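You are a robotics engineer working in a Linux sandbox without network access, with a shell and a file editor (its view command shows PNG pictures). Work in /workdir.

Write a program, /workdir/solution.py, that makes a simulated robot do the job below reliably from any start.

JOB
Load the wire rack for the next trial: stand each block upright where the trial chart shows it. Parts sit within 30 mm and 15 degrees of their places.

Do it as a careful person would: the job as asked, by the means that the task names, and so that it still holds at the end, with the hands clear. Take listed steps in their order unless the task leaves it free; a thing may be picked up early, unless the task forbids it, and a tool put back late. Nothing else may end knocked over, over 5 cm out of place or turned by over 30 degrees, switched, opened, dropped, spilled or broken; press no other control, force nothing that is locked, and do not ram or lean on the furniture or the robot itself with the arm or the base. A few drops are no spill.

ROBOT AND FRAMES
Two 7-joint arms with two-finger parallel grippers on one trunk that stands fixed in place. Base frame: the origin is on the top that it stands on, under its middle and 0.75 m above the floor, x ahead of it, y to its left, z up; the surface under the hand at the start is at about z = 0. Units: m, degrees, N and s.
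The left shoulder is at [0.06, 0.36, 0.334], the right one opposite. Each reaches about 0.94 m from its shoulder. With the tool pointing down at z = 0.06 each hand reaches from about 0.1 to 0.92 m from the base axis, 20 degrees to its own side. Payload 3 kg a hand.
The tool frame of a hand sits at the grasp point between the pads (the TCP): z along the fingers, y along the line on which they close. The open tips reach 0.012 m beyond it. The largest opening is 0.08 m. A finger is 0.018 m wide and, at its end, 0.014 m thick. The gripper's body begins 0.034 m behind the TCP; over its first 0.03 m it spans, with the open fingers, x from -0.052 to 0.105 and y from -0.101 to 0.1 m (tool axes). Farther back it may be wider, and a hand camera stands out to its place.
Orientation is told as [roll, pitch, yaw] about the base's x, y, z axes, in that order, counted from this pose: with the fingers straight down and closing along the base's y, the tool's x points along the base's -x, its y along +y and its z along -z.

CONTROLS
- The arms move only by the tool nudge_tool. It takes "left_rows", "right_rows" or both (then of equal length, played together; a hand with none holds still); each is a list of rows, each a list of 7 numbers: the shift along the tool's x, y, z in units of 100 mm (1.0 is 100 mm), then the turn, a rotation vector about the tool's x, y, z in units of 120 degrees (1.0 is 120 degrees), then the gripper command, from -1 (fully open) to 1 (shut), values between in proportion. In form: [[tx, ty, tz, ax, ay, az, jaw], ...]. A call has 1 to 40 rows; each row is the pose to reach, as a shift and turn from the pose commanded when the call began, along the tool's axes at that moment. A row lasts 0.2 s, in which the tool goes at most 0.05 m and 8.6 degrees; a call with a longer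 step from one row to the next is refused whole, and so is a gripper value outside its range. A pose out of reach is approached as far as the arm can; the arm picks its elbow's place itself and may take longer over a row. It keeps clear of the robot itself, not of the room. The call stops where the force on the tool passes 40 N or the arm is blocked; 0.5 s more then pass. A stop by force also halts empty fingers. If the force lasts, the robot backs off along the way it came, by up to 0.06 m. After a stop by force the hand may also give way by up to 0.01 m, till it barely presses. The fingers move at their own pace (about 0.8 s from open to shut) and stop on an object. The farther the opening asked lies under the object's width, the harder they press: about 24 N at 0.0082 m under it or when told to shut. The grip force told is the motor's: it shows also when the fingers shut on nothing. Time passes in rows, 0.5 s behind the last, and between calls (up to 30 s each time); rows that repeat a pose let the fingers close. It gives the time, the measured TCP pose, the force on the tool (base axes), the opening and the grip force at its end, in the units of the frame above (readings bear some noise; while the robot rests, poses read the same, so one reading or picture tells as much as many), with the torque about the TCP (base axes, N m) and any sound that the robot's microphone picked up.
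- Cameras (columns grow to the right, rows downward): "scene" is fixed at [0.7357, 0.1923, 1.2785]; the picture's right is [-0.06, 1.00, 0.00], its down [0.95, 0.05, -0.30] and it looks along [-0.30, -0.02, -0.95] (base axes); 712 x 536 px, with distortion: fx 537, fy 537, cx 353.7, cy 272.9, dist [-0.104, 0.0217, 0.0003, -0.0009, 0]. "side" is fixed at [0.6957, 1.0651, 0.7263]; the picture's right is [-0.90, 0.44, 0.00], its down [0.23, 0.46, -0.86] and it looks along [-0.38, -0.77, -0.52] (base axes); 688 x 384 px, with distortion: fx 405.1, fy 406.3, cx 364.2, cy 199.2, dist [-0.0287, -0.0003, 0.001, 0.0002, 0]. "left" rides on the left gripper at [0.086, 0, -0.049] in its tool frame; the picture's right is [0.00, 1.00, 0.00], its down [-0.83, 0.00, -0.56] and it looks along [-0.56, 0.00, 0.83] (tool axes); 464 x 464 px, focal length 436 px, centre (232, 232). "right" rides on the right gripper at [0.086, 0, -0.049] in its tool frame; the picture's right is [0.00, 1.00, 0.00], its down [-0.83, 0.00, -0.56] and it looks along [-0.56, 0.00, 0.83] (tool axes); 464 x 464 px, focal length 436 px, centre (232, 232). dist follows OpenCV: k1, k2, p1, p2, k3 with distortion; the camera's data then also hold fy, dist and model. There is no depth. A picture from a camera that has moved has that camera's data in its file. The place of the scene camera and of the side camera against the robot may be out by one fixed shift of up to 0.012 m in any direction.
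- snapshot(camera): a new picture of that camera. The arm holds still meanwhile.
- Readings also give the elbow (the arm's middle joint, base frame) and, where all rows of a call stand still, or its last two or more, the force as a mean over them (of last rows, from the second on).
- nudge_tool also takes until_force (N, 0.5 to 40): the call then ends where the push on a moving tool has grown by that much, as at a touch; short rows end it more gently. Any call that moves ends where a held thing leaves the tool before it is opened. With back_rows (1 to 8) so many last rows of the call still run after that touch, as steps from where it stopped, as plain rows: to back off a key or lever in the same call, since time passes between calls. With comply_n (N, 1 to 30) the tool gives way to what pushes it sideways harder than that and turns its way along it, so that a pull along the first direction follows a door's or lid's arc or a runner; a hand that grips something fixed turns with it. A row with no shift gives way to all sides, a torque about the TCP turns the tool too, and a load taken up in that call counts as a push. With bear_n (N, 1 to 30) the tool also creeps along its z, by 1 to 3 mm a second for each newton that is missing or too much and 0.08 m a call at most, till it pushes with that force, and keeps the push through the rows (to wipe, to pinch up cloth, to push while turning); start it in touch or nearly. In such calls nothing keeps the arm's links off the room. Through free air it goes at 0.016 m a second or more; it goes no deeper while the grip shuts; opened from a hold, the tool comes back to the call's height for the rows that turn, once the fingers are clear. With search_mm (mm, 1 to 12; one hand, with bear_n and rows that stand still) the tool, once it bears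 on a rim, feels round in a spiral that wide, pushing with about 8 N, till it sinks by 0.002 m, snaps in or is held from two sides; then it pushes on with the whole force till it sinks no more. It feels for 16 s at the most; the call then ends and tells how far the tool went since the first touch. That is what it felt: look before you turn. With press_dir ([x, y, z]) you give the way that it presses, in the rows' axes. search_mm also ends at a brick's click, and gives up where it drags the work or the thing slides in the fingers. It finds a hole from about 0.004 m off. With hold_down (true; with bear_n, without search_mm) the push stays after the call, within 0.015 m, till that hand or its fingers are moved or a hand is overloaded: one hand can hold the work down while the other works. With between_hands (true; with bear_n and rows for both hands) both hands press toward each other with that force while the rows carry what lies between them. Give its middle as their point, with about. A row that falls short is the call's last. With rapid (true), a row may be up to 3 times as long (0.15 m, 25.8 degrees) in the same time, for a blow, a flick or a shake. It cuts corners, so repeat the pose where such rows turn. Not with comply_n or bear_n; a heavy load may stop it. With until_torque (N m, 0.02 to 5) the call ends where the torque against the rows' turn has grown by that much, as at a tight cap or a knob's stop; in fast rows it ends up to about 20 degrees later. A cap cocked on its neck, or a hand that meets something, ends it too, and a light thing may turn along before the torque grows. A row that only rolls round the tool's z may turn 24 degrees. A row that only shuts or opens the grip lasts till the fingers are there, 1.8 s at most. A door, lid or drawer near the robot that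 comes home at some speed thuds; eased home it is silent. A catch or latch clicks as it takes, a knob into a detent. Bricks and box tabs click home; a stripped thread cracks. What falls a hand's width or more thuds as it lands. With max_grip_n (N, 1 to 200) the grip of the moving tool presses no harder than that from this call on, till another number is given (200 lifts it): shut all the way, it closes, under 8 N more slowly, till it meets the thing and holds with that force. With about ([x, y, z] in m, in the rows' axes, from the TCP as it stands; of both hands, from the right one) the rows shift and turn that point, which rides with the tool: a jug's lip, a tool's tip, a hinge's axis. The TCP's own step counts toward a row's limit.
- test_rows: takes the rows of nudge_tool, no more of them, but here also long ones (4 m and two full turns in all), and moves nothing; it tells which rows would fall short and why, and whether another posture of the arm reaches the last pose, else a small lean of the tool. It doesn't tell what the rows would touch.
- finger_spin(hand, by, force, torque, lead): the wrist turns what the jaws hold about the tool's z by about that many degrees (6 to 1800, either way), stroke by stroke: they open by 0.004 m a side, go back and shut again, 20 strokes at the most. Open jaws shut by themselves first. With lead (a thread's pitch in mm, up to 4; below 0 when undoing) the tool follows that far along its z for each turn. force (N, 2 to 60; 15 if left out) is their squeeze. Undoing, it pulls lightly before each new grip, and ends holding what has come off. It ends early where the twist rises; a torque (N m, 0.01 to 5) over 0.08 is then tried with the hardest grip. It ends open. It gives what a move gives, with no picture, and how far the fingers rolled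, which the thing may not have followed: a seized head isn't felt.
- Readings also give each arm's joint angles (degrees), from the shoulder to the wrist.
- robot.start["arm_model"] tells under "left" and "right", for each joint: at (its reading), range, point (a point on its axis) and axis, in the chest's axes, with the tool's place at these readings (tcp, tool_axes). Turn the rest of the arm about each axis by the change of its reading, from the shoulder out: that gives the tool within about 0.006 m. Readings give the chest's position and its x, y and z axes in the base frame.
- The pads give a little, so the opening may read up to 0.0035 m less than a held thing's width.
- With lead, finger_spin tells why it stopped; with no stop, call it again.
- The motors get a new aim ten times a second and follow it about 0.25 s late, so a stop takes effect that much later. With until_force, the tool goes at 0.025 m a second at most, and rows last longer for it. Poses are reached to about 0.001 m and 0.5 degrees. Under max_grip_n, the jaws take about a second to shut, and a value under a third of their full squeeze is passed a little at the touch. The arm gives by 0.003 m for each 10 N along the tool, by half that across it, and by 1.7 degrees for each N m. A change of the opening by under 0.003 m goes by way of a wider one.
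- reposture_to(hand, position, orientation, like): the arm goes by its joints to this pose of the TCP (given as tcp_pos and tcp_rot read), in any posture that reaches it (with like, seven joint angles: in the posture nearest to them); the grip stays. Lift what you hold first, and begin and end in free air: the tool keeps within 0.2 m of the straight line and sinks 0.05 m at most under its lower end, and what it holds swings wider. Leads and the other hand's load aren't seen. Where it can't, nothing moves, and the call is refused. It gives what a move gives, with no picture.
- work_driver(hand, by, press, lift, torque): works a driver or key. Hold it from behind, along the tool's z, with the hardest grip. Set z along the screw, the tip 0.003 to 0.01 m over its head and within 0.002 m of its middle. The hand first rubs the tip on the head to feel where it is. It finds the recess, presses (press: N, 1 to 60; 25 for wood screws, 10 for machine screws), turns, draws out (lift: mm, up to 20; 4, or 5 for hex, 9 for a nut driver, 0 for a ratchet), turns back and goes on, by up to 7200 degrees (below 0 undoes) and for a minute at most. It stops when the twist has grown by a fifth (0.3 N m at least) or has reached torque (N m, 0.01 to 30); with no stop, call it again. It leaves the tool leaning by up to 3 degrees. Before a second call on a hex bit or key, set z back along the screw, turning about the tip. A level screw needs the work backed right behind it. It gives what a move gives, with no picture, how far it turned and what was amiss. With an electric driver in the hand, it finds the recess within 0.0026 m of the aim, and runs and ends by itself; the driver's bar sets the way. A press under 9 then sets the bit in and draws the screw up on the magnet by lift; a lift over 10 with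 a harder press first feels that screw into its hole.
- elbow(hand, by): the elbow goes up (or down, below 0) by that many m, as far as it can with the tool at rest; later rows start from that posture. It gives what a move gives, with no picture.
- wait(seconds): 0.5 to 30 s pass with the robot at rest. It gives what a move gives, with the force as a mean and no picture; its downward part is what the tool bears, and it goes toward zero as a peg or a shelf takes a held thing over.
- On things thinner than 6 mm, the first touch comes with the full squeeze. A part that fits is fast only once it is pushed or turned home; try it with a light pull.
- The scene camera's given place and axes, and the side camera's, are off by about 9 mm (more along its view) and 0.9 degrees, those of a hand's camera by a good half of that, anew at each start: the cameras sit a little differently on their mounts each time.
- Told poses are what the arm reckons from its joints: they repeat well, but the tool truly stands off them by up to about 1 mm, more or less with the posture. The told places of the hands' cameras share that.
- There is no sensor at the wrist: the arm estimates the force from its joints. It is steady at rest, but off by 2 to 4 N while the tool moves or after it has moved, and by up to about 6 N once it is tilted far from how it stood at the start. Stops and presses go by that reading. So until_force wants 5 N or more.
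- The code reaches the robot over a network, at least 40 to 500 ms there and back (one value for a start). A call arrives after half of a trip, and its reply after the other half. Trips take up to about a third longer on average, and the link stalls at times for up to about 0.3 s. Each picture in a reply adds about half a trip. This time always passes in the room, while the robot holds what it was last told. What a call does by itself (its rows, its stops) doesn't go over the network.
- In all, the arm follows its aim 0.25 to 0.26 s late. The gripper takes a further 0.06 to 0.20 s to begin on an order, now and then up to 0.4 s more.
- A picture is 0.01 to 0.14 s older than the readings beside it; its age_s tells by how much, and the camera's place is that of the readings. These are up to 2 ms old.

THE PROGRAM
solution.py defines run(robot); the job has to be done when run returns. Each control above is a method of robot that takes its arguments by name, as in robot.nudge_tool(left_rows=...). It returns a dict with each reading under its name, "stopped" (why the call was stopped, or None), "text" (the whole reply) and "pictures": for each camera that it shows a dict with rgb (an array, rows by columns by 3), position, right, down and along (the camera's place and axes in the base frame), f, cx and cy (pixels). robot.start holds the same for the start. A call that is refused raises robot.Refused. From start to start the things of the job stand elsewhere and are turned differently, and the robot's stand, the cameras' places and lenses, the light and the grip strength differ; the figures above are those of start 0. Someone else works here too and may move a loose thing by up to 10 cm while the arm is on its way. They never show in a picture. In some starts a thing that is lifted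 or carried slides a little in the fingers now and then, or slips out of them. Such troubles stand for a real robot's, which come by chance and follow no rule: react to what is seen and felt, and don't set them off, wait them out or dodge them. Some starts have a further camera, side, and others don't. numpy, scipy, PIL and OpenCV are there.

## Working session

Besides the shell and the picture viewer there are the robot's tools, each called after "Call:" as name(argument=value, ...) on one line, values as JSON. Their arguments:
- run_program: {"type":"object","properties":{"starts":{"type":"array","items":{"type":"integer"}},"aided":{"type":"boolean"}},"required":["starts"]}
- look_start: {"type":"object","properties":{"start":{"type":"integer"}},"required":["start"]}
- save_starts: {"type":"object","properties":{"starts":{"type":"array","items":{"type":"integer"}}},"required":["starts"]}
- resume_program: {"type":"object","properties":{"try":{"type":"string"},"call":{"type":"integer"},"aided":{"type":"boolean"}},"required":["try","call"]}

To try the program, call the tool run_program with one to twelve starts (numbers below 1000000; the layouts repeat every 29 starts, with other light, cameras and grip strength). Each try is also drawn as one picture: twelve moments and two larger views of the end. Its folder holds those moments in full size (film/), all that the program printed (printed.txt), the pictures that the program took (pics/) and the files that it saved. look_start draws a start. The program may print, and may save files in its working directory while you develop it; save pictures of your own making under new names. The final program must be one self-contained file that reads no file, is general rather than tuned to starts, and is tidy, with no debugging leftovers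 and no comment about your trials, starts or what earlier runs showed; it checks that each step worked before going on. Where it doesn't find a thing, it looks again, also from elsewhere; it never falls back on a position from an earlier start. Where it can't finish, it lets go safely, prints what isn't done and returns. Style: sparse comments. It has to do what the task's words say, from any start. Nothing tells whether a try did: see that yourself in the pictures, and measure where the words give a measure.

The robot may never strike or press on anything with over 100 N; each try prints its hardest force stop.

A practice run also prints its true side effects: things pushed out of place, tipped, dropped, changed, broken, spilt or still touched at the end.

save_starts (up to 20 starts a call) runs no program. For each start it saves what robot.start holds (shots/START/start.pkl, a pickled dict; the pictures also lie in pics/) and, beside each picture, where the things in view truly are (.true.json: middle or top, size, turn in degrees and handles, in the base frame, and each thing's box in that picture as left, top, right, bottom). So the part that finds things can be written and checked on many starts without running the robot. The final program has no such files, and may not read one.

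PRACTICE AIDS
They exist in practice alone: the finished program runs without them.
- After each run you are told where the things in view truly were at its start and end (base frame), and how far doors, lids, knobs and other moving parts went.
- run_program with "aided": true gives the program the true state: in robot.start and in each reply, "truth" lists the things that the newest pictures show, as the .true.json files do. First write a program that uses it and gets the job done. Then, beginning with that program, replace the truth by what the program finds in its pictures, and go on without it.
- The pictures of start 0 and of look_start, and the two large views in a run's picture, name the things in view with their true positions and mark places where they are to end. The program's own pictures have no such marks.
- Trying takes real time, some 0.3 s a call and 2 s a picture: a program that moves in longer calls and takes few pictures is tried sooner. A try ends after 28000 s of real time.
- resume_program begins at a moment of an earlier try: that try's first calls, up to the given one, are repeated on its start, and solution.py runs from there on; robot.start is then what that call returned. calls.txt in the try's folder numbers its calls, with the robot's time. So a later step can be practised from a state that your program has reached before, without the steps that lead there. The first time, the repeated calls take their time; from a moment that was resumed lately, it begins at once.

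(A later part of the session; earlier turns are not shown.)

```bash
cd /workdir && cat src/c_see.py
```

```text
# ---------------------------------------------------------------- seeing boxes

FLANKS = np.array([-9, -7.5, -6, -4.5, -3, 3, 4.5, 6, 7.5, 9])
MOUNT_PLAY = np.array([0.004, 0.004, 0.008, 0.007, 0.007, 0.009])


class View:
    """One picture with its camera, edge maps and the depth of the robot's own parts."""

    def __init__(self, camera, picture, mount, balls=(), boxes=()):
        self.camera, self.mount = camera, mount
        self.focal = np.array([picture["f"], picture.get("fy", picture["f"])])
        self.middle = np.array([picture["cx"], picture["cy"]]) - 0.5
        self.origin = np.array(picture["position"], float)
        self.told_axes = np.array([picture["right"], picture["down"], picture["along"]], float).T
        rgb = np.ascontiguousarray(picture["rgb"])
        if "dist" in picture:
            K = np.array([[self.focal[0], 0, self.middle[0]], [0, self.focal[1], self.middle[1]], [0, 0, 1]])
            rgb = cv2.undistort(rgb, K, np.array(picture["dist"], float))
        self.rgb = rgb.astype(np.float32)
        self.size = np.array(rgb.shape[1::-1])
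        self.log = cv2.GaussianBlur(np.log(self.rgb + 25), (0, 0), 0.9)
        gx, gy = (cv2.Sobel(self.log, cv2.CV_32F, *d) / 8 for d in ((1, 0), (0, 1)))
        xx, yy, xy = dot(gx, gx), dot(gy, gy), dot(gx, gy)
        floor = max(0.009 ** 2, 4 * float(np.percentile(xx + yy, 30)))
        self.grain = np.dstack([xx - yy, 2 * xy, xx + yy]) / (xx + yy + floor)[..., None]
        self.robot_depth = np.full(rgb.shape[:2], 9, np.float32)
        self.paint(self.robot_depth, balls, boxes)

    def pose(self):
        return self.origin + self.told_axes @ self.mount[:3], self.told_axes @ from_rotvec(self.mount[3:])

    def project(self, points):
        origin, axes = self.pose()
        seen = (points - origin) @ axes
        depth = seen[..., 2]
        return seen[..., :2] / np.maximum(depth, 0.01)[..., None] * self.focal + self.middle, depth

    def rays(self, pixels):
        flat = (pixels - self.middle) / self.focal
        return np.concatenate([flat, np.ones_like(flat[..., :1])], -1) @ self.pose()[1].T

    def paint(self, depth_map, balls=(), boxes=(), grow=3):
        shapes = []
        for centre, radius in balls:
            ring = np.linspace(0, 2 * np.pi, 16, endpoint=False)[:, None]
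            ray = centre - self.pose()[0]
            if norm(ray) > 1.2 * radius:
                a = unit(np.cross(ray, (0.3, 0.9, 0.1)))
                shapes.append(centre + radius * (np.cos(ring) * a + np.sin(ring) * np.cross(unit(ray), a)))
        for points in shapes + [b.corners() for b in boxes]:
            pixels, depth = self.project(points)
            if depth.min() > 0.01:
                hull = cv2.convexHull(np.clip(pixels, -5000, 5000).round().astype(np.int32))
                mask = np.zeros(depth_map.shape, np.uint8)
                cv2.fillConvexPoly(mask, hull, 1)
                cv2.polylines(mask, [hull], True, 1, 2 * grow)
                np.minimum(depth_map, depth.mean(), out=depth_map, where=mask > 0)
        return depth_map

    def index(self, pixels):
        whole = np.clip(pixels + 0.5, 0, self.size - 1).astype(np.int32)
        return whole[..., 1], whole[..., 0]

    def open_at(self, pixels, depth, depth_map=None, border=2):
        depth_map = self.robot_depth if depth_map is None else depth_map
        inside = ((pixels >= border) & (pixels < self.size - 1 - border)).all(-1)
        return inside & (depth > 0.03) & (depth < depth_map[self.index(pixels)])

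    def sees(self, points, others=()):
        return self.open_at(*self.project(points)) & in_sight(self.pose()[0], points, others)

    def sample(self, image, pixels):
        flat = np.asarray(pixels, np.float32).reshape(-1, pixels.shape[-2], 2)
        values = cv2.remap(image, flat, None, cv2.INTER_LINEAR, borderMode=cv2.BORDER_REPLICATE)
        return values.reshape(pixels.shape[:-1] + image.shape[2:])


def calibrate(views, mounts):
    """A first guess of how the hand cameras sit on their mounts, from the features that two pictures share."""
    sift, marks, ends = cv2.SIFT_create(500, contrastThreshold=0.02), [], []
    for view in views:
        points, looks = sift.detectAndCompute(view.rgb.mean(-1).astype(np.uint8), (view.robot_depth > 8).astype(np.uint8))
        if len(points) > 2:
            marks.append((view, view.rays(np.array([p.pt for p in points])) @ view.pose()[1], looks))
    for (a, rays_a, looks_a), (b, rays_b, looks_b) in itertools.combinations(marks, 2):
        sure = [m for m, second in cv2.BFMatcher().knnMatch(looks_a, looks_b, k=2) if m.distance < 0.75 * second.distance]
        ends += [(view.origin, view.told_axes, SIDES.index(view.camera), ray) for m in sure if len(sure) > 5
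                 for view, ray in ((a, rays_a[m.queryIdx]), (b, rays_b[m.trainIdx]))]
    if not ends:
        return
    origin, axes, camera, ray = map(np.array, zip(*ends))

    def misses(x):
        mount = (x.reshape(2, 6) * MOUNT_PLAY)[camera]
        eyes, rays = origin + rotate(axes, mount[:, :3]), unit(rotate(axes, ray + np.cross(mount[:, 3:], ray)))
        base = unit(eyes[1::2] - eyes[::2])
        u, v = np.cross(base, rays[::2]), np.cross(base, rays[1::2])
        return views[0].focal[0] * dot(u, rays[1::2]) / (np.hypot(norm(u), norm(v)) + 1e-9)

    x = np.zeros(12)
    for pixels in np.geomspace(6, 0.8, 14):
        miss = misses(x)
        J = np.array([misses(x + d) - miss for d in 0.01 * np.eye(12)]) / 0.01
        weighted = J * 0.3 / (1 + (miss / pixels) ** 2) ** 2
        x -= np.linalg.solve(weighted @ J.T + np.eye(12), weighted @ miss + x)
    for name, mount in zip(SIDES, x.reshape(2, 6) * MOUNT_PLAY):
        mounts[name][:] = mount


def faces_seen(eye, half):
    """For each edge of a box, how many of its two faces look toward an eye given in the box's frame."""
    return ((eye[..., None, :] * EDGE_SIDES > half) & (EDGE_SIDES != 0)).sum(-1)


class Outliner:
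    """Scores box poses by how well their edges lie along the edges of some pictures."""

    def __init__(self, views, blur, known=()):
        self.layers = [(view, cv2.GaussianBlur(view.grain, (0, 0), blur(view) if callable(blur) else blur),
                        view.paint(view.robot_depth.copy(), boxes=known, grow=2)) for view in views]

    def score(self, centres, axes, half=BLOCK_HALF, marks=(0.25, 0.75)):
        total, weight = np.zeros(len(centres)), np.zeros(len(centres))
        offsets = (CORNERS * half) @ axes.T
        for view, grain, depth_map in self.layers:
            pixel, depth = view.project(centres)
            near = np.flatnonzero((depth > 0.06) & (abs(pixel - view.middle) < view.size * 0.55).all(-1))
            corners = view.project(centres[near, None] + offsets)[0].astype(np.float32)
            a = corners[:, EDGES[:, 0]]
            d = corners[:, EDGES[:, 1]] - a
            square = dot(d, d) + 1e-6
            cos2, sin2 = (d[..., 1] ** 2 - d[..., 0] ** 2) / square, -2 * d[..., 0] * d[..., 1] / square
            faces = faces_seen((view.pose()[0] - centres[near]) @ axes, half)
            worth = np.array([0, 1, 0.5])[faces] * np.minimum(np.sqrt(square) / 25, 1) / (7 * len(marks))
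            for t in marks:
                at = a + t * d
                w = worth * view.open_at(at, depth[near, None] - 0.02, depth_map)
                g = grain[view.index(at)]
                total[near] += dot(w, g[..., 0] * cos2 + g[..., 1] * sin2)
                weight[near] += w.sum(-1)
        return total / (weight + 0.5)


def edge_matches(view, box, others, reach):
    """Points on a box's visible edges, the edges' normals in the picture, and how far off the real edges lie."""
    corners = box.corners()
    faces = faces_seen(box.local(view.pose()[0]), box.half)
    edges = EDGES[faces > 0]
    t = np.linspace(0.12, 0.88, 15).reshape(3, 5)[None, :, :, None]
    points = corners[edges[:, 0], None, None] * (1 - t) + corners[edges[:, 1], None, None] * t
    pixels, depth = view.project(points)
    run = pixels[:, -1, -1] - pixels[:, 0, 0]
    normal = np.repeat(unit(run)[:, None, ::-1] * (1, -1), 3, 1)
    use = view.sees(points, others).all(-1) & (norm(run) > 7)[:, None]
    outer = np.repeat((faces[faces > 0] == 1)[:, None], 3, 1)[use]
    points, pixels, normal, depth = points[use][:, 2], pixels[use], normal[use], depth[use][:, 2]
    if not len(points):
        return None
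    scale = np.maximum(view.focal[0] / depth / 1100, 1)[:, None]
    steps = np.linspace(-reach - 1, reach + 1, int(4 * reach) + 5)
    across = pixels[:, :, None] + (scale * steps)[:, None, :, None] * normal[:, None, None]
    profile = view.sample(view.log, across).mean(1)
    slope = norm(profile[:, 3:] - profile[:, :-3]) / 1.5
    steps = (steps[3:] + steps[:-3]) / 2
    peaks = (slope[:, 1:-1] >= slope[:, :-2]) & (slope[:, 1:-1] >= slope[:, 2:])
    merit = peaks * np.sqrt(slope[:, 1:-1]) / (1 + 1.5 * (steps[1:-1] / reach) ** 2)
    row, k = np.arange(len(points)), merit.argmax(1) + 1
    before, top, after = slope[row, k - 1], slope[row, k], slope[row, k + 1]
    shift = steps[k] + 0.25 * np.clip((after - before) / (2 * top - before - after + 1e-9), -1, 1)
    beside = pixels[:, :, None] + (scale * (shift[:, None] + FLANKS))[:, None, :, None] * normal[:, None, None]
    flanks = np.median(view.sample(view.log, beside).mean(1).reshape(len(points), 2, -1, 3), 2)
    step = np.clip(norm(flanks[:, 0] - flanks[:, 1]) / (2 * top + 1e-6), 0, 1)  # a wire looks the same on both sides
    trust = peaks.any(1) * step * top ** 2 / (top ** 2 + 0.012 ** 2)
    return points, normal, shift, scale[:, 0], trust, np.where(outer, 1, 0.35)


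def refine(views, boxes, others=(), reaches=(6, 4, 3, 2, 2), mounts=None, loose=False):
    """Fits resting boxes (and, if given, the cameras' mounts) to the pictures' edges.

    Returns for each box the share of its outline that was found and the amount of it in view."""
    names = list(mounts or ())
    count = 9 * len(boxes) + 6 * len(names)
    for reach in reaches:
        H, g = np.zeros((count, count)), np.zeros(count)
        found, shown = np.zeros(len(boxes)), np.zeros(len(boxes))
        for i, box in enumerate(boxes):
            own = np.arange(9 * i, 9 * i + 9)
            rest = [b for b in [*boxes, *others] if b is not box]
            offsets = np.reshape([b.centre - box.centre for b in rest], (-1, 3))
            radii = np.array([norm(b.half) + norm(box.half) for b in rest])
            for view in views:
                pixel, depth = view.project(box.centre)
                if depth < 0.05 or (abs(pixel - view.middle) > view.size * 0.6).any():
                    continue
                near = norm(np.cross(offsets, unit(view.origin - box.centre))) < radii
                match = edge_matches(view, box, list(itertools.compress(rest, near)), reach)
                if match is None:
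                    continue
                points, normal, shift, scale, trust, worth = match
                origin, axes = view.pose()
                seen = (points - origin) @ axes
                lever = normal * view.focal / (seen[:, 2] * scale)[:, None]
                by_seen = np.column_stack([lever, -dot(lever, seen[:, :2]) / seen[:, 2]])
                by_point = by_seen @ axes.T
                J = [by_point, np.cross(points - box.centre, by_point),
                     by_point @ box.axes * box.local(points) / box.half]
                columns = own
                if view.camera in names:
                    J += [-by_seen, np.cross(by_seen, seen)]
                    columns = np.r_[own, 9 * len(boxes) + 6 * names.index(view.camera) + np.arange(6)]
                J = np.hstack(J)
                w = trust * worth / (1 + (shift / (0.4 * reach)) ** 2) * 0.5
                H[np.ix_(columns, columns)] += (J.T * w) @ J
                g[columns] += J.T @ (w * shift)
                found[i] += (worth * trust / (1 + (shift / 1.4) ** 4)).sum()
                shown[i] += worth.sum()
            J, miss = box.priors(loose)
            H[np.ix_(own, own)] += J.T @ J + np.diag(np.repeat([0.02, 0.3, 0.02], 3) ** -2.0)
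            g[own] += J.T @ miss
        for k, name in enumerate(names):
            own = 9 * len(boxes) + 6 * k + np.arange(6)
            H[own, own] += MOUNT_PLAY ** -2
            g[own] -= MOUNT_PLAY ** -2 * mounts[name]
        step = np.linalg.solve(H, g)
        for box, d in zip(boxes, step[:9 * len(boxes)].reshape(-1, 9)):
            box.centre, box.axes, box.half = box.centre + d[:3], from_rotvec(d[3:6]) @ box.axes, box.half + d[6:]
        for name, d in zip(names, step[9 * len(boxes):].reshape(-1, 6)):
            mounts[name] += d
    return found / (shown + 1e-9), shown / 20


class Block(Box):
    """A block and the level that it rests on: a frame whose xy plane is the table or a shelf."""

    def __init__(self, centre, axes, level, half=BLOCK_HALF):
        super().__init__(centre, axes, half)
        self.level, self.slot = level, None
        self.sides, self.numbered = [], [True] * 4

    def put(self, box):
        self.centre, self.axes, self.half = box.centre, box.axes, box.half

    def turned(self, axis="z", degrees=0):
        """The same box with its sides named anew."""
        R = turn(axis, degrees)
        return Block(self.centre, self.axes @ R, self.level, self.half @ abs(R))

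    def upright(self):
        return self.axes[:, 2] @ self.level.axes[:, 2] > 0.9

    def priors(self, loose):
        up = self.level.axes[:, 2]
        k = abs(up @ self.axes).argmax()
        standing = self.axes[:, k] * np.sign(up @ self.axes[:, k])
        J, miss = np.zeros((6, 9)), np.zeros(6)
        J[0, :3], J[0, 6 + k], miss[0] = up, -1, self.half[k] - self.level.local(self.centre)[2]
        J[1:3, 3:6] = self.level.axes[:, :2].T
        miss[1:3] = J[1:3, 3:6] @ np.cross(standing, up)
        J[3:, 6:], miss[3:] = np.eye(3), BLOCK_HALF - self.half
        slack = np.array([0.02, 0.3, 0.3, 2e-4, 2e-4, 2e-4] if loose else [3e-4, 0.003, 0.003, 0.001, 0.001, 0.0015])
        return J / slack[:, None], miss / slack


def resting_poses(level, lying):
    """The height of a resting block's middle and the turns to try for it."""
    if lying:
        return BLOCK_HALF[0], [level.axes @ turn("yz", (90, a)) for a in range(0, 180, 12)]
    return BLOCK_HALF[2], [level.axes @ turn("z", a) for a in range(0, 90, 13)]


def propose(outliner, level, spots, height, turns, most):
    """The best block poses on a level, one for each place, among the given spots (level xy)."""
    centres = level.world(np.column_stack([spots, np.full(len(spots), height)]))
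    scores = np.array([outliner.score(centres, axes) for axes in turns])
    best, blocks = scores.max(0), []
    while len(blocks) < most and best.max() > 0.15:
        i = best.argmax()
        blocks.append(Block(centres[i], turns[scores[:, i].argmax()], level))
        best[norm(centres - centres[i]) < 0.03] = 0
    return blocks
```

```bash
cd /workdir && cat src/e_plan.py src/f_body.py
```

```text
# ---------------------------------------------------------------- planning moves

FREE_EASE = 1.5
ON_TRACK = 0.06


class Room:
    """What an arm has to keep clear of: boxes, and a grid of the distances to them and to the other arm."""
    LOW, STEP, SHAPE, FAR = np.array([-0.4, -1.0, -0.025]), 0.0125, (112, 168, 84), 0.13

    def __init__(self, boxes, balls=(), base=None):
        self.boxes = list(boxes) + (base.boxes if base else [span((-2, -2, -1), (2, 2, 0))])
        self.ticks = [low + self.STEP * np.arange(n) for low, n in zip(self.LOW, self.SHAPE)]
        self.grid = np.array(base.grid if base else np.broadcast_to(np.minimum(self.ticks[2], self.FAR), self.SHAPE),
                             np.float32)
        for box, radius in [(b, 0) for b in boxes] + [(Box(c, half=(0, 0, 0)), r) for c, r in balls]:
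            reach = abs(box.axes) @ box.half + radius + self.FAR
            cells = tuple(slice(*np.searchsorted(t, (c - r, c + r))) for t, c, r in zip(self.ticks, box.centre, reach))
            x, y, z = np.ix_(*((t[k] - c).astype(np.float32) for t, k, c in zip(self.ticks, cells, box.centre)))
            square = sum(np.maximum(abs(a * x + b * y + c * z) - h, 0) ** 2
                         for (a, b, c), h in zip(box.axes.T.tolist(), box.half.tolist()))
            np.minimum(self.grid[cells], np.sqrt(square) - radius, out=self.grid[cells])

    def distance(self, points):
        cells = ((points - self.LOW) / self.STEP).reshape(-1, 3).T
        return map_coordinates(self.grid, cells, order=1, mode="nearest").reshape(points.shape[:-1])


class Mover:
    """An arm in a room, with or without a load (a box in the tool's frame)."""

    def __init__(self, arm, room, load=None):
        self.arm, self.room, self.load = arm, room, load
        self.hand = arm.hand_balls
        if load is not None:
            centres = load.world(CORNERS * (0.011, 0.011, 0.033))
            self.hand = np.vstack([self.hand, np.column_stack([np.vstack([centres, load.centre]), [0.027] * 8 + [0.038]])])

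    def ease(self, q, with_hand=True):
        """How much room each posture has, in units of the least that is needed."""
        origins, axes = self.arm.frames(q)
        links = self.arm.balls(origins, axes)
        hand = origins[..., 7, None, :] + self.hand[:, :3] @ inverse(axes[..., 7, :, :])
        spare = (self.room.distance(links[..., 3:, :]) - BALL_RADII[3:]).min(-1)
        if with_hand:
            spare = np.minimum(spare, (self.room.distance(hand) - self.hand[:, 3]).min(-1))
        near, far = links[..., :SHOULDER_BALLS, :], np.concatenate([links[..., WRIST_BALLS:, :], hand], -2)
        apart = np.sqrt(abs(dot(near, near)[..., None] + dot(far, far)[..., None, :] - 2 * near @ inverse(far)))
        own = (apart - BALL_RADII[:SHOULDER_BALLS, None] - np.r_[BALL_RADII[WRIST_BALLS:], self.hand[:, 3]]).min((-1, -2))
        return np.minimum(np.minimum(spare / 0.011, own / 0.015), self.arm.slack(q) / np.radians(6))

    def ease_along(self, q, P, R):
        """The least ease of the links on tool paths whose gaps round the hand are known, and the last postures."""
        track, jumps = self.arm.follow(q, P, R)
        return np.where(jumps.any(1), 0, self.ease(track, False).min(1)), track[:, -1]


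def strain(ease):
    return 4 / np.maximum(ease, 0.1) ** 2


class Goal:
    """Tool paths that lead from free air to where the work is, and the postures from which they succeed."""

    def __init__(self, mover, P, R, costs=None, most=700):
        """P and R run from the work outward."""
        self.mover, self.P, self.R = mover, P, R
        self.costs = np.zeros(len(P)) if costs is None else costs
        shared = P.shape[1] > 1
        first = mover.arm.postures(P[0, 0], R[0, 0]) if shared and len(P) else None
        found = [first if shared else mover.arm.postures(p[0], r[0], 24) for p, r in zip(P, R)]
        q = np.vstack(found + [np.zeros((0, 7))])
        which = np.repeat(np.arange(len(P)), [len(f) for f in found])
        keep = RANDOM.permutation(np.flatnonzero(mover.ease(q, False) >= 1))[:most]
        q, which = q[keep], which[keep]
        ease, q = mover.ease_along(q, P[which], R[which])
        ease = np.where(mover.ease(q) >= FREE_EASE + 0.1, ease, 0)
        good = ease >= 1.05
        self.q, self.which = q[good], which[good]
        self.onward, self.tree = None, None
        self.effort = self.price(self.q, self.which, ease[good])

    def price(self, q, which, ease):
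        low_elbow = 3 * np.maximum(0.5 - self.mover.arm.elbow_height(q), 0)
        return strain(ease) + self.costs[which] + low_elbow + self.way_on(q)

    def way_on(self, q):
        if self.onward is None:
            return 0
        return (1.5 * norm(q[:, None] - self.onward.q) + self.onward.effort).min(1)

    def lead_to(self, goal):
        """Prefers the postures that are close to those of the next goal."""
        self.onward = goal
        self.effort = self.effort + self.way_on(self.q)

    def __bool__(self):
        return len(self.q) > 0


def ways_out(p, R, up, sheltered, count):
    """Random tool paths away from a grip pose: upward, or first backward from under a shelf."""
    side = unit(R[:, 1] - (R[:, 1] @ up) * up)
    back = np.cross(up, side)
    lean = np.degrees(np.arctan2(-R[:, 2] @ back, -R[:, 2] @ up))
    if lean < -10:
        side, back, lean = -side, -back, -lean
    # back, aside, up, share of the lean taken back, swing
    low, high = np.array([[(0.06, 0, 0.016, 0, 0), (0.10, -0.07, 0.02, 0, -15), (0.11, -0.14, 0.03, 0.1, -35)],
                          [(0.07, 0, 0.03, 0.35, 0), (0.15, 0.07, 0.08, 0.9, 15), (0.19, 0.14, 0.17, 1.1, 35)]]
                         if sheltered else
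                         [[(0, 0, 0.045, 0, 0), (-0.01, -0.01, 0.085, 0, -8), (-0.03, -0.05, 0.13, 0, -25)],
                          [(0.004, 0, 0.05, 0.15, 0), (0.04, 0.01, 0.12, 0.7, 8), (0.1, 0.05, 0.19, 1.1, 25)]])
    shares = np.clip(RANDOM.random((count, 1, 5)) + RANDOM.normal(0, 0.15, (count, 3, 5)), 0, 1)
    keys = np.concatenate([np.tile([[0] * 5, [0, 0, 0.014, 0, 0]], (count, 1, 1)), low + shares * (high - low)], 1)
    knots, steps = [0, 1, 6, 11, 16], np.arange(17)
    keys = np.array([np.interp(steps, knots, row) for row in np.eye(5)]).T @ keys
    swing, untilt = np.radians(keys[..., 4:]), np.radians(keys[..., 3:4] * lean)
    return p + keys[..., :3] @ np.array([back, side, up]), from_rotvec(swing * up) @ from_rotvec(untilt * side) @ R


def hand_room(mover, P, R, block, opening):
    """For paths from a block outward, the room round the hand, empty and loaded, in units of what is needed."""
    needed = np.interp(np.arange(P.shape[1]), [0, 3, 12], [0.004, 0.005, 0.014])
    boxes = [b for b in mover.room.boxes if b.distance(block.centre) < 0.45]
    hand = mover.arm.hand(opening)
    gaps = swept_gaps(hand, P, R, boxes)
    brushes = swept_gaps(hand, P, R, [block], 0.01).min(1) < min(0.004, opening / 2 - block.half[0] - 0.001)
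    if P.shape[1] > 1:
        neighbours = [b for b in boxes if isinstance(b, (Block, KeepOut)) and gap_between(b, block) < 0.012]
        others = [b for b in boxes if b not in neighbours]
        gaps[:, 1:] = np.minimum(gaps[:, 1:], swept_gaps([mover.load], P[:, 1:], R[:, 1:], others))
        for neighbour in neighbours:
            beside = swept_gaps([mover.load], P, R, [neighbour])
            brushes |= beside.min(1) < np.minimum(beside[:, 0] - 0.001, 0.005)
    return np.where(brushes, 0, (gaps / needed).min(1))


def station(mover, p, R, block, opening, sheltered, in_view=False, count=40):
    """The ways to and from a grip pose on a resting block."""
    if hand_room(mover, p[None, None], R[None, None], block, opening)[0] < 1:
        return None
    if not (mover.ease(mover.arm.postures(p, R), False) > 1.05).any():
        return None
    P, Rs = ways_out(p, R, block.level.axes[:, 2], sheltered, 5 * count)
    eye = P[:, -1] + Rs[:, -1] @ CAMERA_AT
    off = angle_between(block.centre - eye, Rs[:, -1] @ CAMERA_AXES[:, 2])
    outer = P[:, -1, None] + mover.hand[:, :3] @ inverse(Rs[:, -1])
    free = (mover.room.distance(outer) - mover.hand[:, 3]).min(1) > 0.018
    keep = np.flatnonzero(free & (off < (15 if in_view else 180)))[:count]
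    if not len(keep):
        return None
    P, Rs, off = P[keep], Rs[keep], off[keep]
    room = hand_room(mover, P, Rs, block, opening)
    good = room >= 1
    costs = strain(room) / 2 + 2 * norm(P[:, -1] - p) + 0.3 * (off > 18)
    return Goal(mover, P[good], Rs[good], costs[good], 18 * count) or None


class Node:
    """A posture in a tree of moves. Its track leads from its parent to it; `aim` is a node of the other tree."""

    def __init__(self, q, parent=None, track=None, cost=0.0, swivel=False, aim=None, which=None):
        self.q, self.parent, self.track, self.cost, self.swivel, self.aim = q, parent, track, cost, swivel, aim
        self.which = parent.which if parent else which
        self.tries = 0

    def root(self):
        return self.parent.root() if self.parent else self


def reach_out(mover, parents, targets, aims):
    """Leads the tool the way of straight joint moves toward some postures, as far as it can go."""
    arm, starts = mover.arm, np.array([n.q for n in parents])
    P, R = arm.tool(starts[:, None] + np.linspace(0, 1, 9)[:, None] * (targets - starts)[:, None])
    turns = norm(to_rotvec(inverse(R[:, :-1]) @ R[:, 1:])).max(1)
    counts = np.ceil(np.max([norm(np.diff(P, axis=1)).max(1) * 8 / 0.04, turns * 8 / 0.125,
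                             abs(targets - starts).max(1) / 0.13], 0) + 1e-6).astype(int)
    tracks = np.repeat(starts[:, None], counts.max() + 1, 1)
    prices, done, live = np.zeros(tracks.shape[:2]), np.zeros(len(starts), int), np.arange(len(starts))
    at, at_first = P[:, 0], mover.ease(starts)
    for t in range(1, counts.max() + 1):
        p, R = arm.tool(starts[live] + (t / counts[live])[:, None] * (targets - starts)[live])
        before = tracks[live, t - 1]
        q = arm.step(arm.step(before, p, R), p, R)
        ease = mover.ease(q)
        tilt = 0 if mover.load is None else 1 - R[:, 2] @ mover.load.axes[:, 2]
        low = 8 * np.maximum(0.24 - p[:, 2], 0)
        prices[live, t] = (norm(q - before) + 3 * norm(p - at[live])) * (0.6 + strain(ease) + tilt + low)
        fine = (ease >= np.minimum(FREE_EASE, at_first[live] + 0.1 * (t - 2))) & (abs(q - before).max(1) < 0.22)
        live = live[fine]
        at[live], tracks[live, t], done[live] = p[fine], q[fine], t
        live = live[counts[live] > t]
        if not len(live):
            break
    whole = done == counts
    return [Node(track[n], parent, track[:n + 1], parent.cost + 0.3 + price[:n + 1].sum(), aim=aim if ok else None)
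            for parent, track, price, n, ok, aim in zip(parents, tracks, prices, done - 2 * ~whole, whole, aims)
            if ok or n > 2]


def swivel(mover, parents):
    """Swings the elbow up and down with the tool at rest. Returns the nodes along each swing."""
    arm = mover.arm
    parents = [n for n in parents for _ in (1, -1)]
    way, track = np.tile([1, -1], len(parents) // 2), [np.array([n.q for n in parents])]
    p, R = arm.tool(track[0])
    start = height = arm.elbow_height(track[0])
    live, swings = np.ones(len(parents), bool), [[] for _ in parents]
    while live.any() and len(track) < 32:
        q = track[-1]
        rise = (arm.elbow_height(q[:, None] + 1e-3 * np.eye(7)) - height[:, None]) / 1e-3
        q = arm.step(q + 0.08 * unit(arm.step(q, p, R, unit(rise) * way[:, None]) - arm.step(q, p, R)), p, R)
        height, before = arm.elbow_height(q), height
        ease, slope = mover.ease(q), (height - before) * way / 0.08
        live &= (ease >= FREE_EASE) & (slope > 0.012)
        track.append(q)
        for i in np.flatnonzero(live & (abs(height - start) > 0.006)):
            cost = parents[i].cost + 0.7 + 0.05 * len(track) + 0.02 / slope[i]
            swings[i].append(Node(q[i], parents[i], np.array([track[0][i], q[i]]), cost, True, parents[i].aim))
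    return swings


def draw_by(costs, spread):
    """An index along the last axis, the cheaper the likelier."""
    return (RANDOM.gumbel(size=costs.shape) - costs / spread).argmax(-1)


def detours(arm, starts, aims, spread):
    """Random postures on the way to some aims, many of them with the hand raised."""
    count = len(starts)
    q = starts + RANDOM.uniform(0, 0.7, (count, 1)) * (aims - starts)
    q += RANDOM.normal(0, 1, (count, 7)) * RANDOM.uniform(0.1, spread, (count, 1))
    lift = np.outer(RANDOM.random(count) < 0.6, 0.04 * UP)
    for _ in range(3):
        p, R = arm.tool(q)
        q = arm.step(q, p + lift, R)
    return np.clip(q, arm.low + (0.25, 0.25, 0.25, 0.12, 0.25, 0.2, 0.25), arm.high - 0.25)


def leads_in(mover, goal, q, node, least):
    """Whether the moves from a node into a goal keep their room when they begin at the posture q."""
    while node.parent:
        if node.swivel:
            q = node.parent.q
        else:
            planned = node.track[None, -2::-1]
            track, jumps = mover.arm.follow(q[None], *mover.arm.tool(planned))
            if jumps.any() or (mover.ease(track) < np.minimum(mover.ease(planned) - 0.3, least + 0.2)).any():
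                return False
            q = track[0, -1]
        node = node.parent
    return mover.ease_along(q[None], goal.P[[node.which], ::-1], goal.R[[node.which], ::-1])[0][0] >= least


def route(mover, q, goal, laps=30, width=64):
    """Grows trees of moves from a posture and from a goal till they meet.

    Returns a node at that posture whose parents lead into the goal, or None."""
    arm = mover.arm
    goal.tree = goal.tree or [Node(q, cost=c, which=k) for q, c, k in zip(goal.q, goal.effort, goal.which)]
    start, best, best_cost, spare_laps = Node(q), None, np.inf, 3
    (p, R), (P, Rs) = arm.tool(q), arm.tool(np.array([n.q for n in goal.tree]))
    here = np.flatnonzero((norm(P - p) < 0.005) & (abs(Rs - R).max((1, 2)) < 0.03))
    start.aim = min((goal.tree[i] for i in here), key=lambda n: norm(n.q - q), default=None)
    ahead = [start]
    for lap in range(laps):
        forward = lap % 2 == 0
        mine, theirs = (ahead, goal.tree) if forward else (goal.tree, ahead)
        (own, own_costs), (other, other_costs) = (
            (np.array([n.q for n in tree]), np.array([n.cost + 0.4 * n.tries for n in tree])) for tree in (mine, theirs))
        to_go = 2.5 * np.sqrt(abs(dot(own, own)[:, None] + dot(other, other) - 2 * own @ other.T)) + other_costs
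        picks = draw_by(np.tile(own_costs + to_go.min(1), (width, 1)), 0.6 + 0.03 * lap)
        aims = draw_by(to_go[picks], 0.5 + 0.02 * lap)
        stray = RANDOM.random(width) < 0.5
        targets = np.where(stray[:, None], detours(arm, own[picks], other[aims], 0.45 + 0.02 * lap), other[aims])
        new = reach_out(mover, [mine[i] for i in picks], targets, [None if s else theirs[i] for s, i in zip(stray, aims)])
        for i in set(picks):
            mine[i].tries += 1
        met = [n for n in new + [start] * (lap == 0) if n.aim]
        closest = sorted(met, key=lambda n: n.cost + n.aim.cost + norm(n.q - n.aim.q))[:10]
        swings = swivel(mover, [n for n in closest + [mine[i] for i in set(picks[:4])] if not n.swivel] or [mine[0]])
        met += [n for swing in swings for n in swing if n.aim]
        mine += new + [n for swing in swings for n in swing[3::5]]
        pairs = [(n, n.aim) if forward else (n.aim, n) for n in met if abs(n.q - n.aim.q).max() < ON_TRACK]
        ends = [n for n in met if forward and not n.aim.parent]
        if ends:
            which, there = np.array([n.aim.which for n in ends]), np.array([n.q for n in ends])
            ease = mover.ease_along(there, goal.P[which, ::-1], goal.R[which, ::-1])[0]
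            efforts = goal.price(there, which, ease)
            pairs += [(n, Node(n.q, cost=c, which=k)) for n, c, k, e in zip(ends, efforts, which, ease) if e >= 1.05]
        pairs = sorted((pair for pair in pairs if pair[0].root() is start), key=lambda pair: pair[0].cost + pair[1].cost)
        for node, chain in pairs[:6]:
            if node.cost + chain.cost < best_cost and leads_in(mover, goal, node.q, chain, 1):
                best, best_cost = (node, chain), node.cost + chain.cost
        spare_laps -= best is not None
        if spare_laps < 0 or best and start.aim:
            break
    if best is None:
        return None
    node, chain = best
    goal.tree.append(chain)
    while node.parent:
        chain = Node(node.parent.q, chain, node.track[::-1], chain.cost + node.cost - node.parent.cost, node.swivel)
        goal.tree.append(chain)
        node = node.parent
    return chain


# ---------------------------------------------------------------- driving the robot

class Halted(Exception):
    """A move or a step of the work ended before it was done."""


class Body:
    def __init__(self, robot):
        self.robot, self.state = robot, robot.start
        self.arms = {name: Arm(name, robot.start) for name in SIDES}
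        self.mounts = {name: np.zeros(6) for name in SIDES}
        self.jaw = dict.fromkeys(SIDES, -1.0)

    def other(self, arm):
        return self.arms[SIDES[arm.name == "left"]]

    def posture(self, arm):
        return arm.posture(self.state[arm.name + "_joint angles"])

    def pose(self, arm):
        return np.array(self.state[arm.name + "_tcp_pos"]), turn("xyz", self.state[arm.name + "_tcp_rot"]) @ TOOL_DOWN

    def gap(self, arm):
        return self.state[arm.name + "_finger_gap"]

    def balls(self, arm, hand=True):
        p, R = self.pose(arm)
        balls = list(zip(arm.balls(*arm.frames(self.posture(arm))), BALL_RADII))
        return balls + list(zip(p + arm.hand_balls[:, :3] @ R.T, arm.hand_balls[:, 3])) * hand

    def command(self, control, **arguments):
        try:
            self.state = getattr(self.robot, control)(**arguments)
        except self.robot.Refused as refusal:
            raise Halted(str(refusal)) from refusal

    def move(self, arm, P, R, pace=0.045, **options):
        """Takes the tool through some poses, by at most `pace` metres a row."""
        poses = [self.pose(arm)]
        for p1, R1 in zip(P, R):
            p0, R0 = poses[-1]
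            twist = to_rotvec(R0.T @ R1)
            count = int(max(norm(p1 - p0) / pace, norm(twist) / min(0.14, 5 * pace))) + 1
            poses += [(p0 + t * (p1 - p0), R0 @ from_rotvec(t * twist)) for t in np.arange(1, count + 1) / count]
        for first in range(1, len(poses), 38):
            p0, R0 = self.pose(arm)
            rows = [[*((p - p0) @ R0 * 10).tolist(), *(np.degrees(to_rotvec(R0.T @ r)) / 120).tolist(), self.jaw[arm.name]]
                    for p, r in poses[first:first + 38]]
            self.command("nudge_tool", **{arm.name + "_rows": rows}, **options)
            if self.state["stopped"] or norm(self.pose(arm)[0] - poses[first:first + 38][-1][0]) > 0.006:
                raise Halted(self.state["stopped"] or "the arm fell short")

    def back_out(self, arm, P, R):
        """Follows a path to its outer end, from wherever on it the tool is."""
        for _ in range(3):
            ahead = min(norm(P - self.pose(arm)[0]).argmin() + 1, len(P) - 1)
            with suppress(Halted):
                return self.move(arm, P[ahead:], R[ahead:], 0.02)

    def grip(self, arm, opening):
        jaw = float(1 - 2 * np.clip(opening / OPEN, 0, 1))
        if jaw != self.jaw[arm.name]:
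            self.jaw[arm.name] = jaw
            self.command("nudge_tool", **{arm.name + "_rows": [[0, 0, 0, 0, 0, 0, jaw]] * 2})

    def holds(self, arm):
        return self.jaw[arm.name] == 1 and abs(self.gap(arm) - 2 * BLOCK_HALF[0]) < 0.011

    def swivel(self, arm, q):
        by = float(arm.elbow_height(q) - arm.elbow_height(self.posture(arm)))
        self.command("elbow", hand=arm.name, by=by + 0.004 * float(np.sign(by)))

    def view(self, arm):
        picture = self.robot.snapshot(camera=arm.name)["pictures"][arm.name]
        balls, boxes = [], []
        for a in self.arms.values():
            balls += self.balls(a, hand=False)
            boxes += [b.carried(*self.pose(a)) for b in a.hand(self.gap(a))] + a.column
        return View(arm.name, picture, self.mounts[arm.name], balls, boxes)

    def travel(self, goal, node=None):
        """Brings the tool to the outer end of one of a goal's paths, and returns that path."""
        mover, arm, shortfalls = goal.mover, goal.mover.arm, 0
        for _ in range(24):
            if mover.load and not self.holds(arm):
                raise Halted("it has left the hand")
            q = self.posture(arm)
            if not node or not leads_in(mover, goal, q, node, 0.75):
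                node = route(mover, q, goal) or route(mover, q, goal)
            if not node:
                break
            if not node.parent:
                return goal.P[node.which], goal.R[node.which]
            try:
                if node.swivel:
                    self.swivel(arm, node.parent.q)
                else:
                    self.move(arm, *arm.tool(node.track[-2::-1]))
                node = node.parent
            except Halted:
                node, goal.tree, shortfalls = None, None, shortfalls + 1
                if self.state["stopped"] or shortfalls > 2:
                    raise
        raise Halted("no way found")
```

```bash
cd /workdir && cat src/g_bench.py
```

```text
# ---------------------------------------------------------------- keeping track of the table

# camera place, heading and angle from straight down, for the left arm; the right arm mirrors them
OVERVIEW = [((0.28, 0.22, 0.68), 80, 30), ((0.30, 0.13, 0.70), 0, 0), ((0.24, 0.2, 0.70), 0, 28),
            ((0.24, 0.42, 0.70), -20, 28), ((0.30, 0.35, 0.70), 0, 0), ((0.28, 0.55, 0.68), -90, 30),
            ((0.30, 0.56, 0.70), 0, 0)]
CLUTTER = span((-0.1, -1, 0), (1, 1, 0.115))
UNSEEN = [CLUTTER, span((0.43, -0.35, 0), (1, 0.9, 0.52)), span((0.35, -1, 0), (1, 0.1, 0.28)),
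          span((-0.1, 0.66, 0), (0.7, 1.1, 0.57))]
BEHIND = span((-1, -2, 0), (-0.25, 2, 0.5))
TABLE_SPOTS = grid_points((0, -0.7), (0.7, 0.9), 0.007)
SHELF_SPOTS = grid_points((-0.06, -0.21), (0.045, 0.21), 0.005)
CLOSE_BY = grid_points((-0.012, -0.012), (0.013, 0.013), 0.003)
AROUND = grid_points((-0.11, -0.11), (0.11, 0.11), 0.005)
RACK_SHOWS, CHART_SHOWS = 0.38, 0.55


def camera_pose(eye, heading, angle):
    R = turn("yz", (34.1 - angle, heading)) @ TOOL_DOWN
    return np.array(eye) - R @ CAMERA_AT, R


def outlooks(target, headings, angles, distances):
    """Camera places round a point, and the tool's poses for them."""
    ways = [(target - distance * turn("yz", (-angle, heading)) @ -UP, heading, angle)
            for heading in headings for angle in angles for distance in distances]
    return np.array([way[0] for way in ways]), [camera_pose(*way) for way in ways]


class Bench:
    """What is known of the things on the table, and the looking that keeps it up to date."""

    def __init__(self, robot):
        self.body = Body(robot)
        self.arms = list(self.body.arms.values())
        self.blocks, self.labels, self.rack, self.chart = [], [], None, None
        self.busy = set(self.arms)
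        self.furnish()

    def complete(self):
        return len(self.blocks) == len(TILES)

    def furnish(self, searching=False):
        """Sets up the obstacles that stand still. In a search, a block may be anywhere on the table."""
        boxes = self.rack.boxes() + self.rack.furniture() + self.chart.boxes() if self.rack else UNSEEN
        trunk = STAND + [b for arm in self.arms for b in arm.column[1:2] + arm.keep_out]
        self.fixed = Room(boxes + trunk + [BEHIND] + [CLUTTER] * searching)

    def room(self, arm=None, without=None):
        balls = self.body.balls(self.body.other(arm)) if arm else ()
        return Room(self.besides(without), balls, self.fixed)

    def besides(self, block):
        return [b for b in self.blocks if b is not block]

    def screens(self, block=None):
        """What may stand between a camera and a block."""
        return self.besides(block) + self.rack.boxes() + self.chart.boxes()[1:]

    # -------- moving an empty hand

    def go_to(self, arm, poses, costs=None, alone=True):
        """Takes an empty hand to one of some poses in free air. Returns whether it got there."""
        P, R = (np.array(v)[:, None] for v in zip(*poses))
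        goal = Goal(Mover(arm, self.room(None if alone else arm)), P, R, costs)
        if goal:
            if alone:
                self.park(self.body.other(arm))
                goal.mover = Mover(arm, self.room(arm))
            self.busy.add(arm)
            with suppress(Halted):
                self.body.travel(goal)
                return True
        return False

    def park(self, arm):
        poses = [((x, arm.side * 0.52, 0.66), turn("z", arm.side * a) @ TOOL_DOWN) for x in (0.26, 0.32) for a in (-30, 0, 30)]
        if arm in self.busy and any(self.go_to(arm, poses, alone=False) for _ in range(2)):
            self.busy.discard(arm)

    def rise(self, arm):
        """Lifts a hand from wherever it starts to above all that may stand on the table."""
        p, R = self.body.pose(arm)
        inward = unit((arm.shoulder - p) * (1, 1, 0))
        mover = Mover(arm, Room([]))
        for slant in (0, 0.3, 0.6, 1):
            P = p + np.linspace(0, max(0.63 - p[2], 0), 12)[:, None] * (UP + slant * inward)
            if mover.ease_along(self.body.posture(arm)[None], P[None], np.tile(R, (1, 12, 1, 1)))[0] > 1.5:
                with suppress(Halted):
                    self.body.move(arm, P[-1:], [R])
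                return

    # -------- taking pictures

    def look(self, target, poses, costs):
        """A list with a picture from one of some poses, or an empty one if no arm gets there."""
        usable = np.flatnonzero(np.isfinite(costs))
        for arm in sorted(self.arms, key=lambda a: norm(a.shoulder - target) - 0.25 * (a in self.busy)):
            if len(usable) and self.go_to(arm, [poses[i] for i in usable], costs[usable]):
                return [self.body.view(arm)]
        return []

    def look_at(self, target, headings, angles, distances):
        eyes, poses = outlooks(target, headings, angles, distances)
        free = in_sight(eyes, target + 0.08 * unit(eyes - target), self.screens(), 0.01)
        return self.look(target, poses, np.where(free, 5 * norm(eyes - target), np.inf))

    def overview(self, stray):
        """Pictures of the whole table from above, the places varied by up to `stray` metres."""
        views = []
        for arm in self.arms:
            for eye, heading, angle in OVERVIEW:
                eye = np.multiply(eye, (1, arm.side, 1)) + RANDOM.uniform(-stray, stray, 3) * (1, 1, 0.3)
                poses = [camera_pose(eye, arm.side * heading + a, angle) for a in (0, -20, 20)]
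                if self.go_to(arm, poses, np.array([0, 3, 3])):
                    views.append(self.body.view(arm))
        return views

    def shelf_views(self):
        return [view for y, z in ((0.11, 0.14), (0.11, -0.08), (-0.11, -0.08), (-0.11, 0.14)) for view in
                self.look_at(self.rack.world((FRONT, y, z)), range(-30, 31, 15), (55, 65, 75), (0.36, 0.42))]

    def views_round(self, spot):
        return [view for heading in (-60, 0, 60) for view in
                self.look_at(spot, heading + np.array([-20, 0, 20]), (25, 40), (0.38, 0.45))]

    # -------- finding things

    def survey(self):
        """Finds the cameras' mounts, the rack, the chart and the blocks. Returns whether the chart could be read."""
        views = []
        for arm in self.arms:
            self.rise(arm)
        for stray in (0, 0.06, 0.1):
            views += self.overview(stray)
            calibrate(views, self.body.mounts)
            self.blocks = []
            self.accept(views, propose(Outliner(views, 2), TABLE, TABLE_SPOTS, *resting_poses(TABLE, False), 20))
            refine(views, self.blocks, reaches=(5, 4, 3, 2, 2), mounts=self.body.mounts)
            (rack, rack_score), (chart, chart_score) = find_rack(views), find_chart(views)
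            if rack_score > RACK_SHOWS and chart_score > CHART_SHOWS:
                self.rack, self.chart = rack, chart
                self.search(views)
                if self.read_chart(views):
                    self.identify(views)
                    return True
        return False

    def accept(self, views, likely):
        """Takes on those of some likely blocks whose outlines show."""
        rated, solid = [], STAND + [arm.column[0] for arm in self.arms]
        for block in likely:
            found, shown = refine(views, [block], self.blocks)
            rated.append(found[0] * shown[0] / (shown[0] + 0.15))
        for i in np.argsort(rated)[::-1]:
            free = all(gap_between(likely[i], b) > -0.005 for b in self.blocks + solid)
            if rated[i] > 0.62 and free and not self.complete():
                self.blocks.append(likely[i])

    def search(self, views):
        """Looks for missing blocks, standing or lying, in some pictures and then in more that it adds to them."""
        for more in (list, self.shelf_views, lambda: self.overview(0.03), lambda: self.overview(0.1)):
            if not self.complete():
                self.furnish(searching=True)
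                views += more()
                outliner = Outliner(views, lambda view: 1.3 / max(view.origin[2], 0.25), self.blocks)
                self.accept(views, [block for level in [TABLE] + self.rack.shelves for lying in (False, True)
                                    for block in propose(outliner, level, TABLE_SPOTS if level is TABLE else SHELF_SPOTS,
                                                         *resting_poses(level, lying), 5)])
        self.furnish()

    def refit(self, block, views):
        """A block as new pictures show it, or None if it has left its place."""
        views = sorted((v for v in views if v.sees(block.world(CORNERS * block.half / 2), self.besides(block)).mean() > 0.3),
                       key=lambda v: norm(v.origin - block.centre))[:4]
        level, (*spot, height), screens = block.level, block.level.local(block.centre), self.screens(block)
        outliner = Outliner(views, lambda view: 0.7 / norm(view.origin - block.centre), self.besides(block))
        turns = [from_rotvec(np.radians(a) * level.axes[:, 2]) @ block.axes for a in range(-10, 11, 5)]
        near = [block.turned()] + propose(outliner, level, spot + CLOSE_BY, height, turns, 1)
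        far = propose(outliner, level, spot + AROUND, *resting_poses(level, not block.upright()), 3)
        (found, shown), *others = [np.ravel(refine(views, [b], screens)) for b in near + far]
        if shown < 0.4:
            return block
        best = near[0]
        if len(near) > 1 and others[0][0] > found + 0.04:
            best, found = near[1], others[0][0]
        rival = max([f for b, (f, s) in zip(far, others[len(near) - 1:])
                     if s > 0.7 and all(gap_between(b, other) > -0.005 for other in screens)], default=0)
        return None if found < 0.5 or found < 0.75 < rival - 0.08 else best

    def confirm(self, block, views):
        """Updates a block's pose, or forgets the block if it is not there. Returns whether it is."""
        seen = self.refit(block, views)
        if seen:
            block.put(seen)
        else:
            self.blocks.remove(block)
        return seen is not None

    def review(self, spots=()):
        """Looks at the rack and round some spots again, and searches for the blocks that have moved."""
        self.furnish(searching=not self.complete())
        views = [view for spot in spots for view in self.views_round(spot)] + self.shelf_views()
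        rack, score = RodFinder(Rack, views, 1.8, self.blocks).best([self.rack.place])
        if score < RACK_SHOWS:
            views += self.overview(0)
            rack, score = max((rack, score), find_rack(views), key=lambda found: found[1])
        for block in self.blocks:
            block.level = dict(zip(self.rack.shelves, rack.shelves)).get(block.level, TABLE)
        self.rack = rack
        for block in list(self.blocks):
            self.confirm(block, views)
        self.search(views)
        self.identify(views)

    # -------- telling the blocks apart

    def read_chart(self, views):
        tiles, headings = [Panel(0.016, 0.018) for _ in TILES], self.chart.place[2] + np.arange(45, 136, 15)
        for _ in range(3):
            new = self.look_at(self.chart.centre, headings, (30, 45, 60), (0.4, 0.46, 0.52))
            chart = RodFinder(Chart, new, 1.8).best([self.chart.place])[0] if new else self.chart
            for view in new or views:
                for tile, at in zip(tiles, chart.world(TILES + (0, 0.001, 0))):
                    tile.study(Box(at, chart.axes), view, self.blocks + [self.rack])
            if min(tile.sharpness for tile in tiles) > 0.5:
                self.labels = [Label(tile) for tile in tiles]
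                return True
            headings = RANDOM.permutation(headings)[:4]
        return False

    def inspect(self, block, views):
        """Looks at a block from nearby till two of its sides have been seen sharply. Returns whether it was seen."""
        block.sides = [Panel(0.02, 0.03) for _ in range(4)]
        screens, frames = self.screens(block), side_frames(block)
        eyes, poses = outlooks(block.centre, range(0, 360, 15), (35, 50, 62, 75), (0.2, 0.24))
        offered = np.array([side.sharpness_from(frame, eyes, views[0].focal[0], screens)
                            for side, frame in zip(block.sides, frames)]).T
        new = views
        for looks_left in (3, 2, 1, 0):
            for view in new:
                for side, frame in zip(block.sides, frames):
                    side.study(frame, view, screens)
            known = np.array([side.sharpness for side in block.sides])
            if np.sort(known)[2] >= SHARP_ENOUGH or not looks_left:
                break
            now, then = (np.sort(np.minimum(s, 1.2 * SHARP_ENOUGH))[..., 2:].sum(-1)
                         for s in (known, np.maximum(known, offered)))
            new = self.look(block.centre, poses, np.where(then > now + 0.2, 12 * (then.max() - then), np.inf))
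            if not self.refit(block, new):
                return False
            views += new
        return known.any()

    def identify(self, views):
        """Gives each new block the free slot whose tile it matches."""
        new = sorted((b for b in self.blocks if b.slot is None), key=lambda b: b.centre[1])
        free = sorted(set(range(len(TILES))) - {b.slot for b in self.blocks})
        for block in list(new):
            if not self.inspect(block, views):
                new.remove(block)
                self.blocks.remove(block)
        costs = np.reshape([self.labels[slot].mismatch(block) for block in new for slot in free], (len(new), len(free)))
        for i, j in zip(*linear_sum_assignment(costs)):
            new[i].slot = free[j]
            self.labels[free[j]].adopt(new[i])
```

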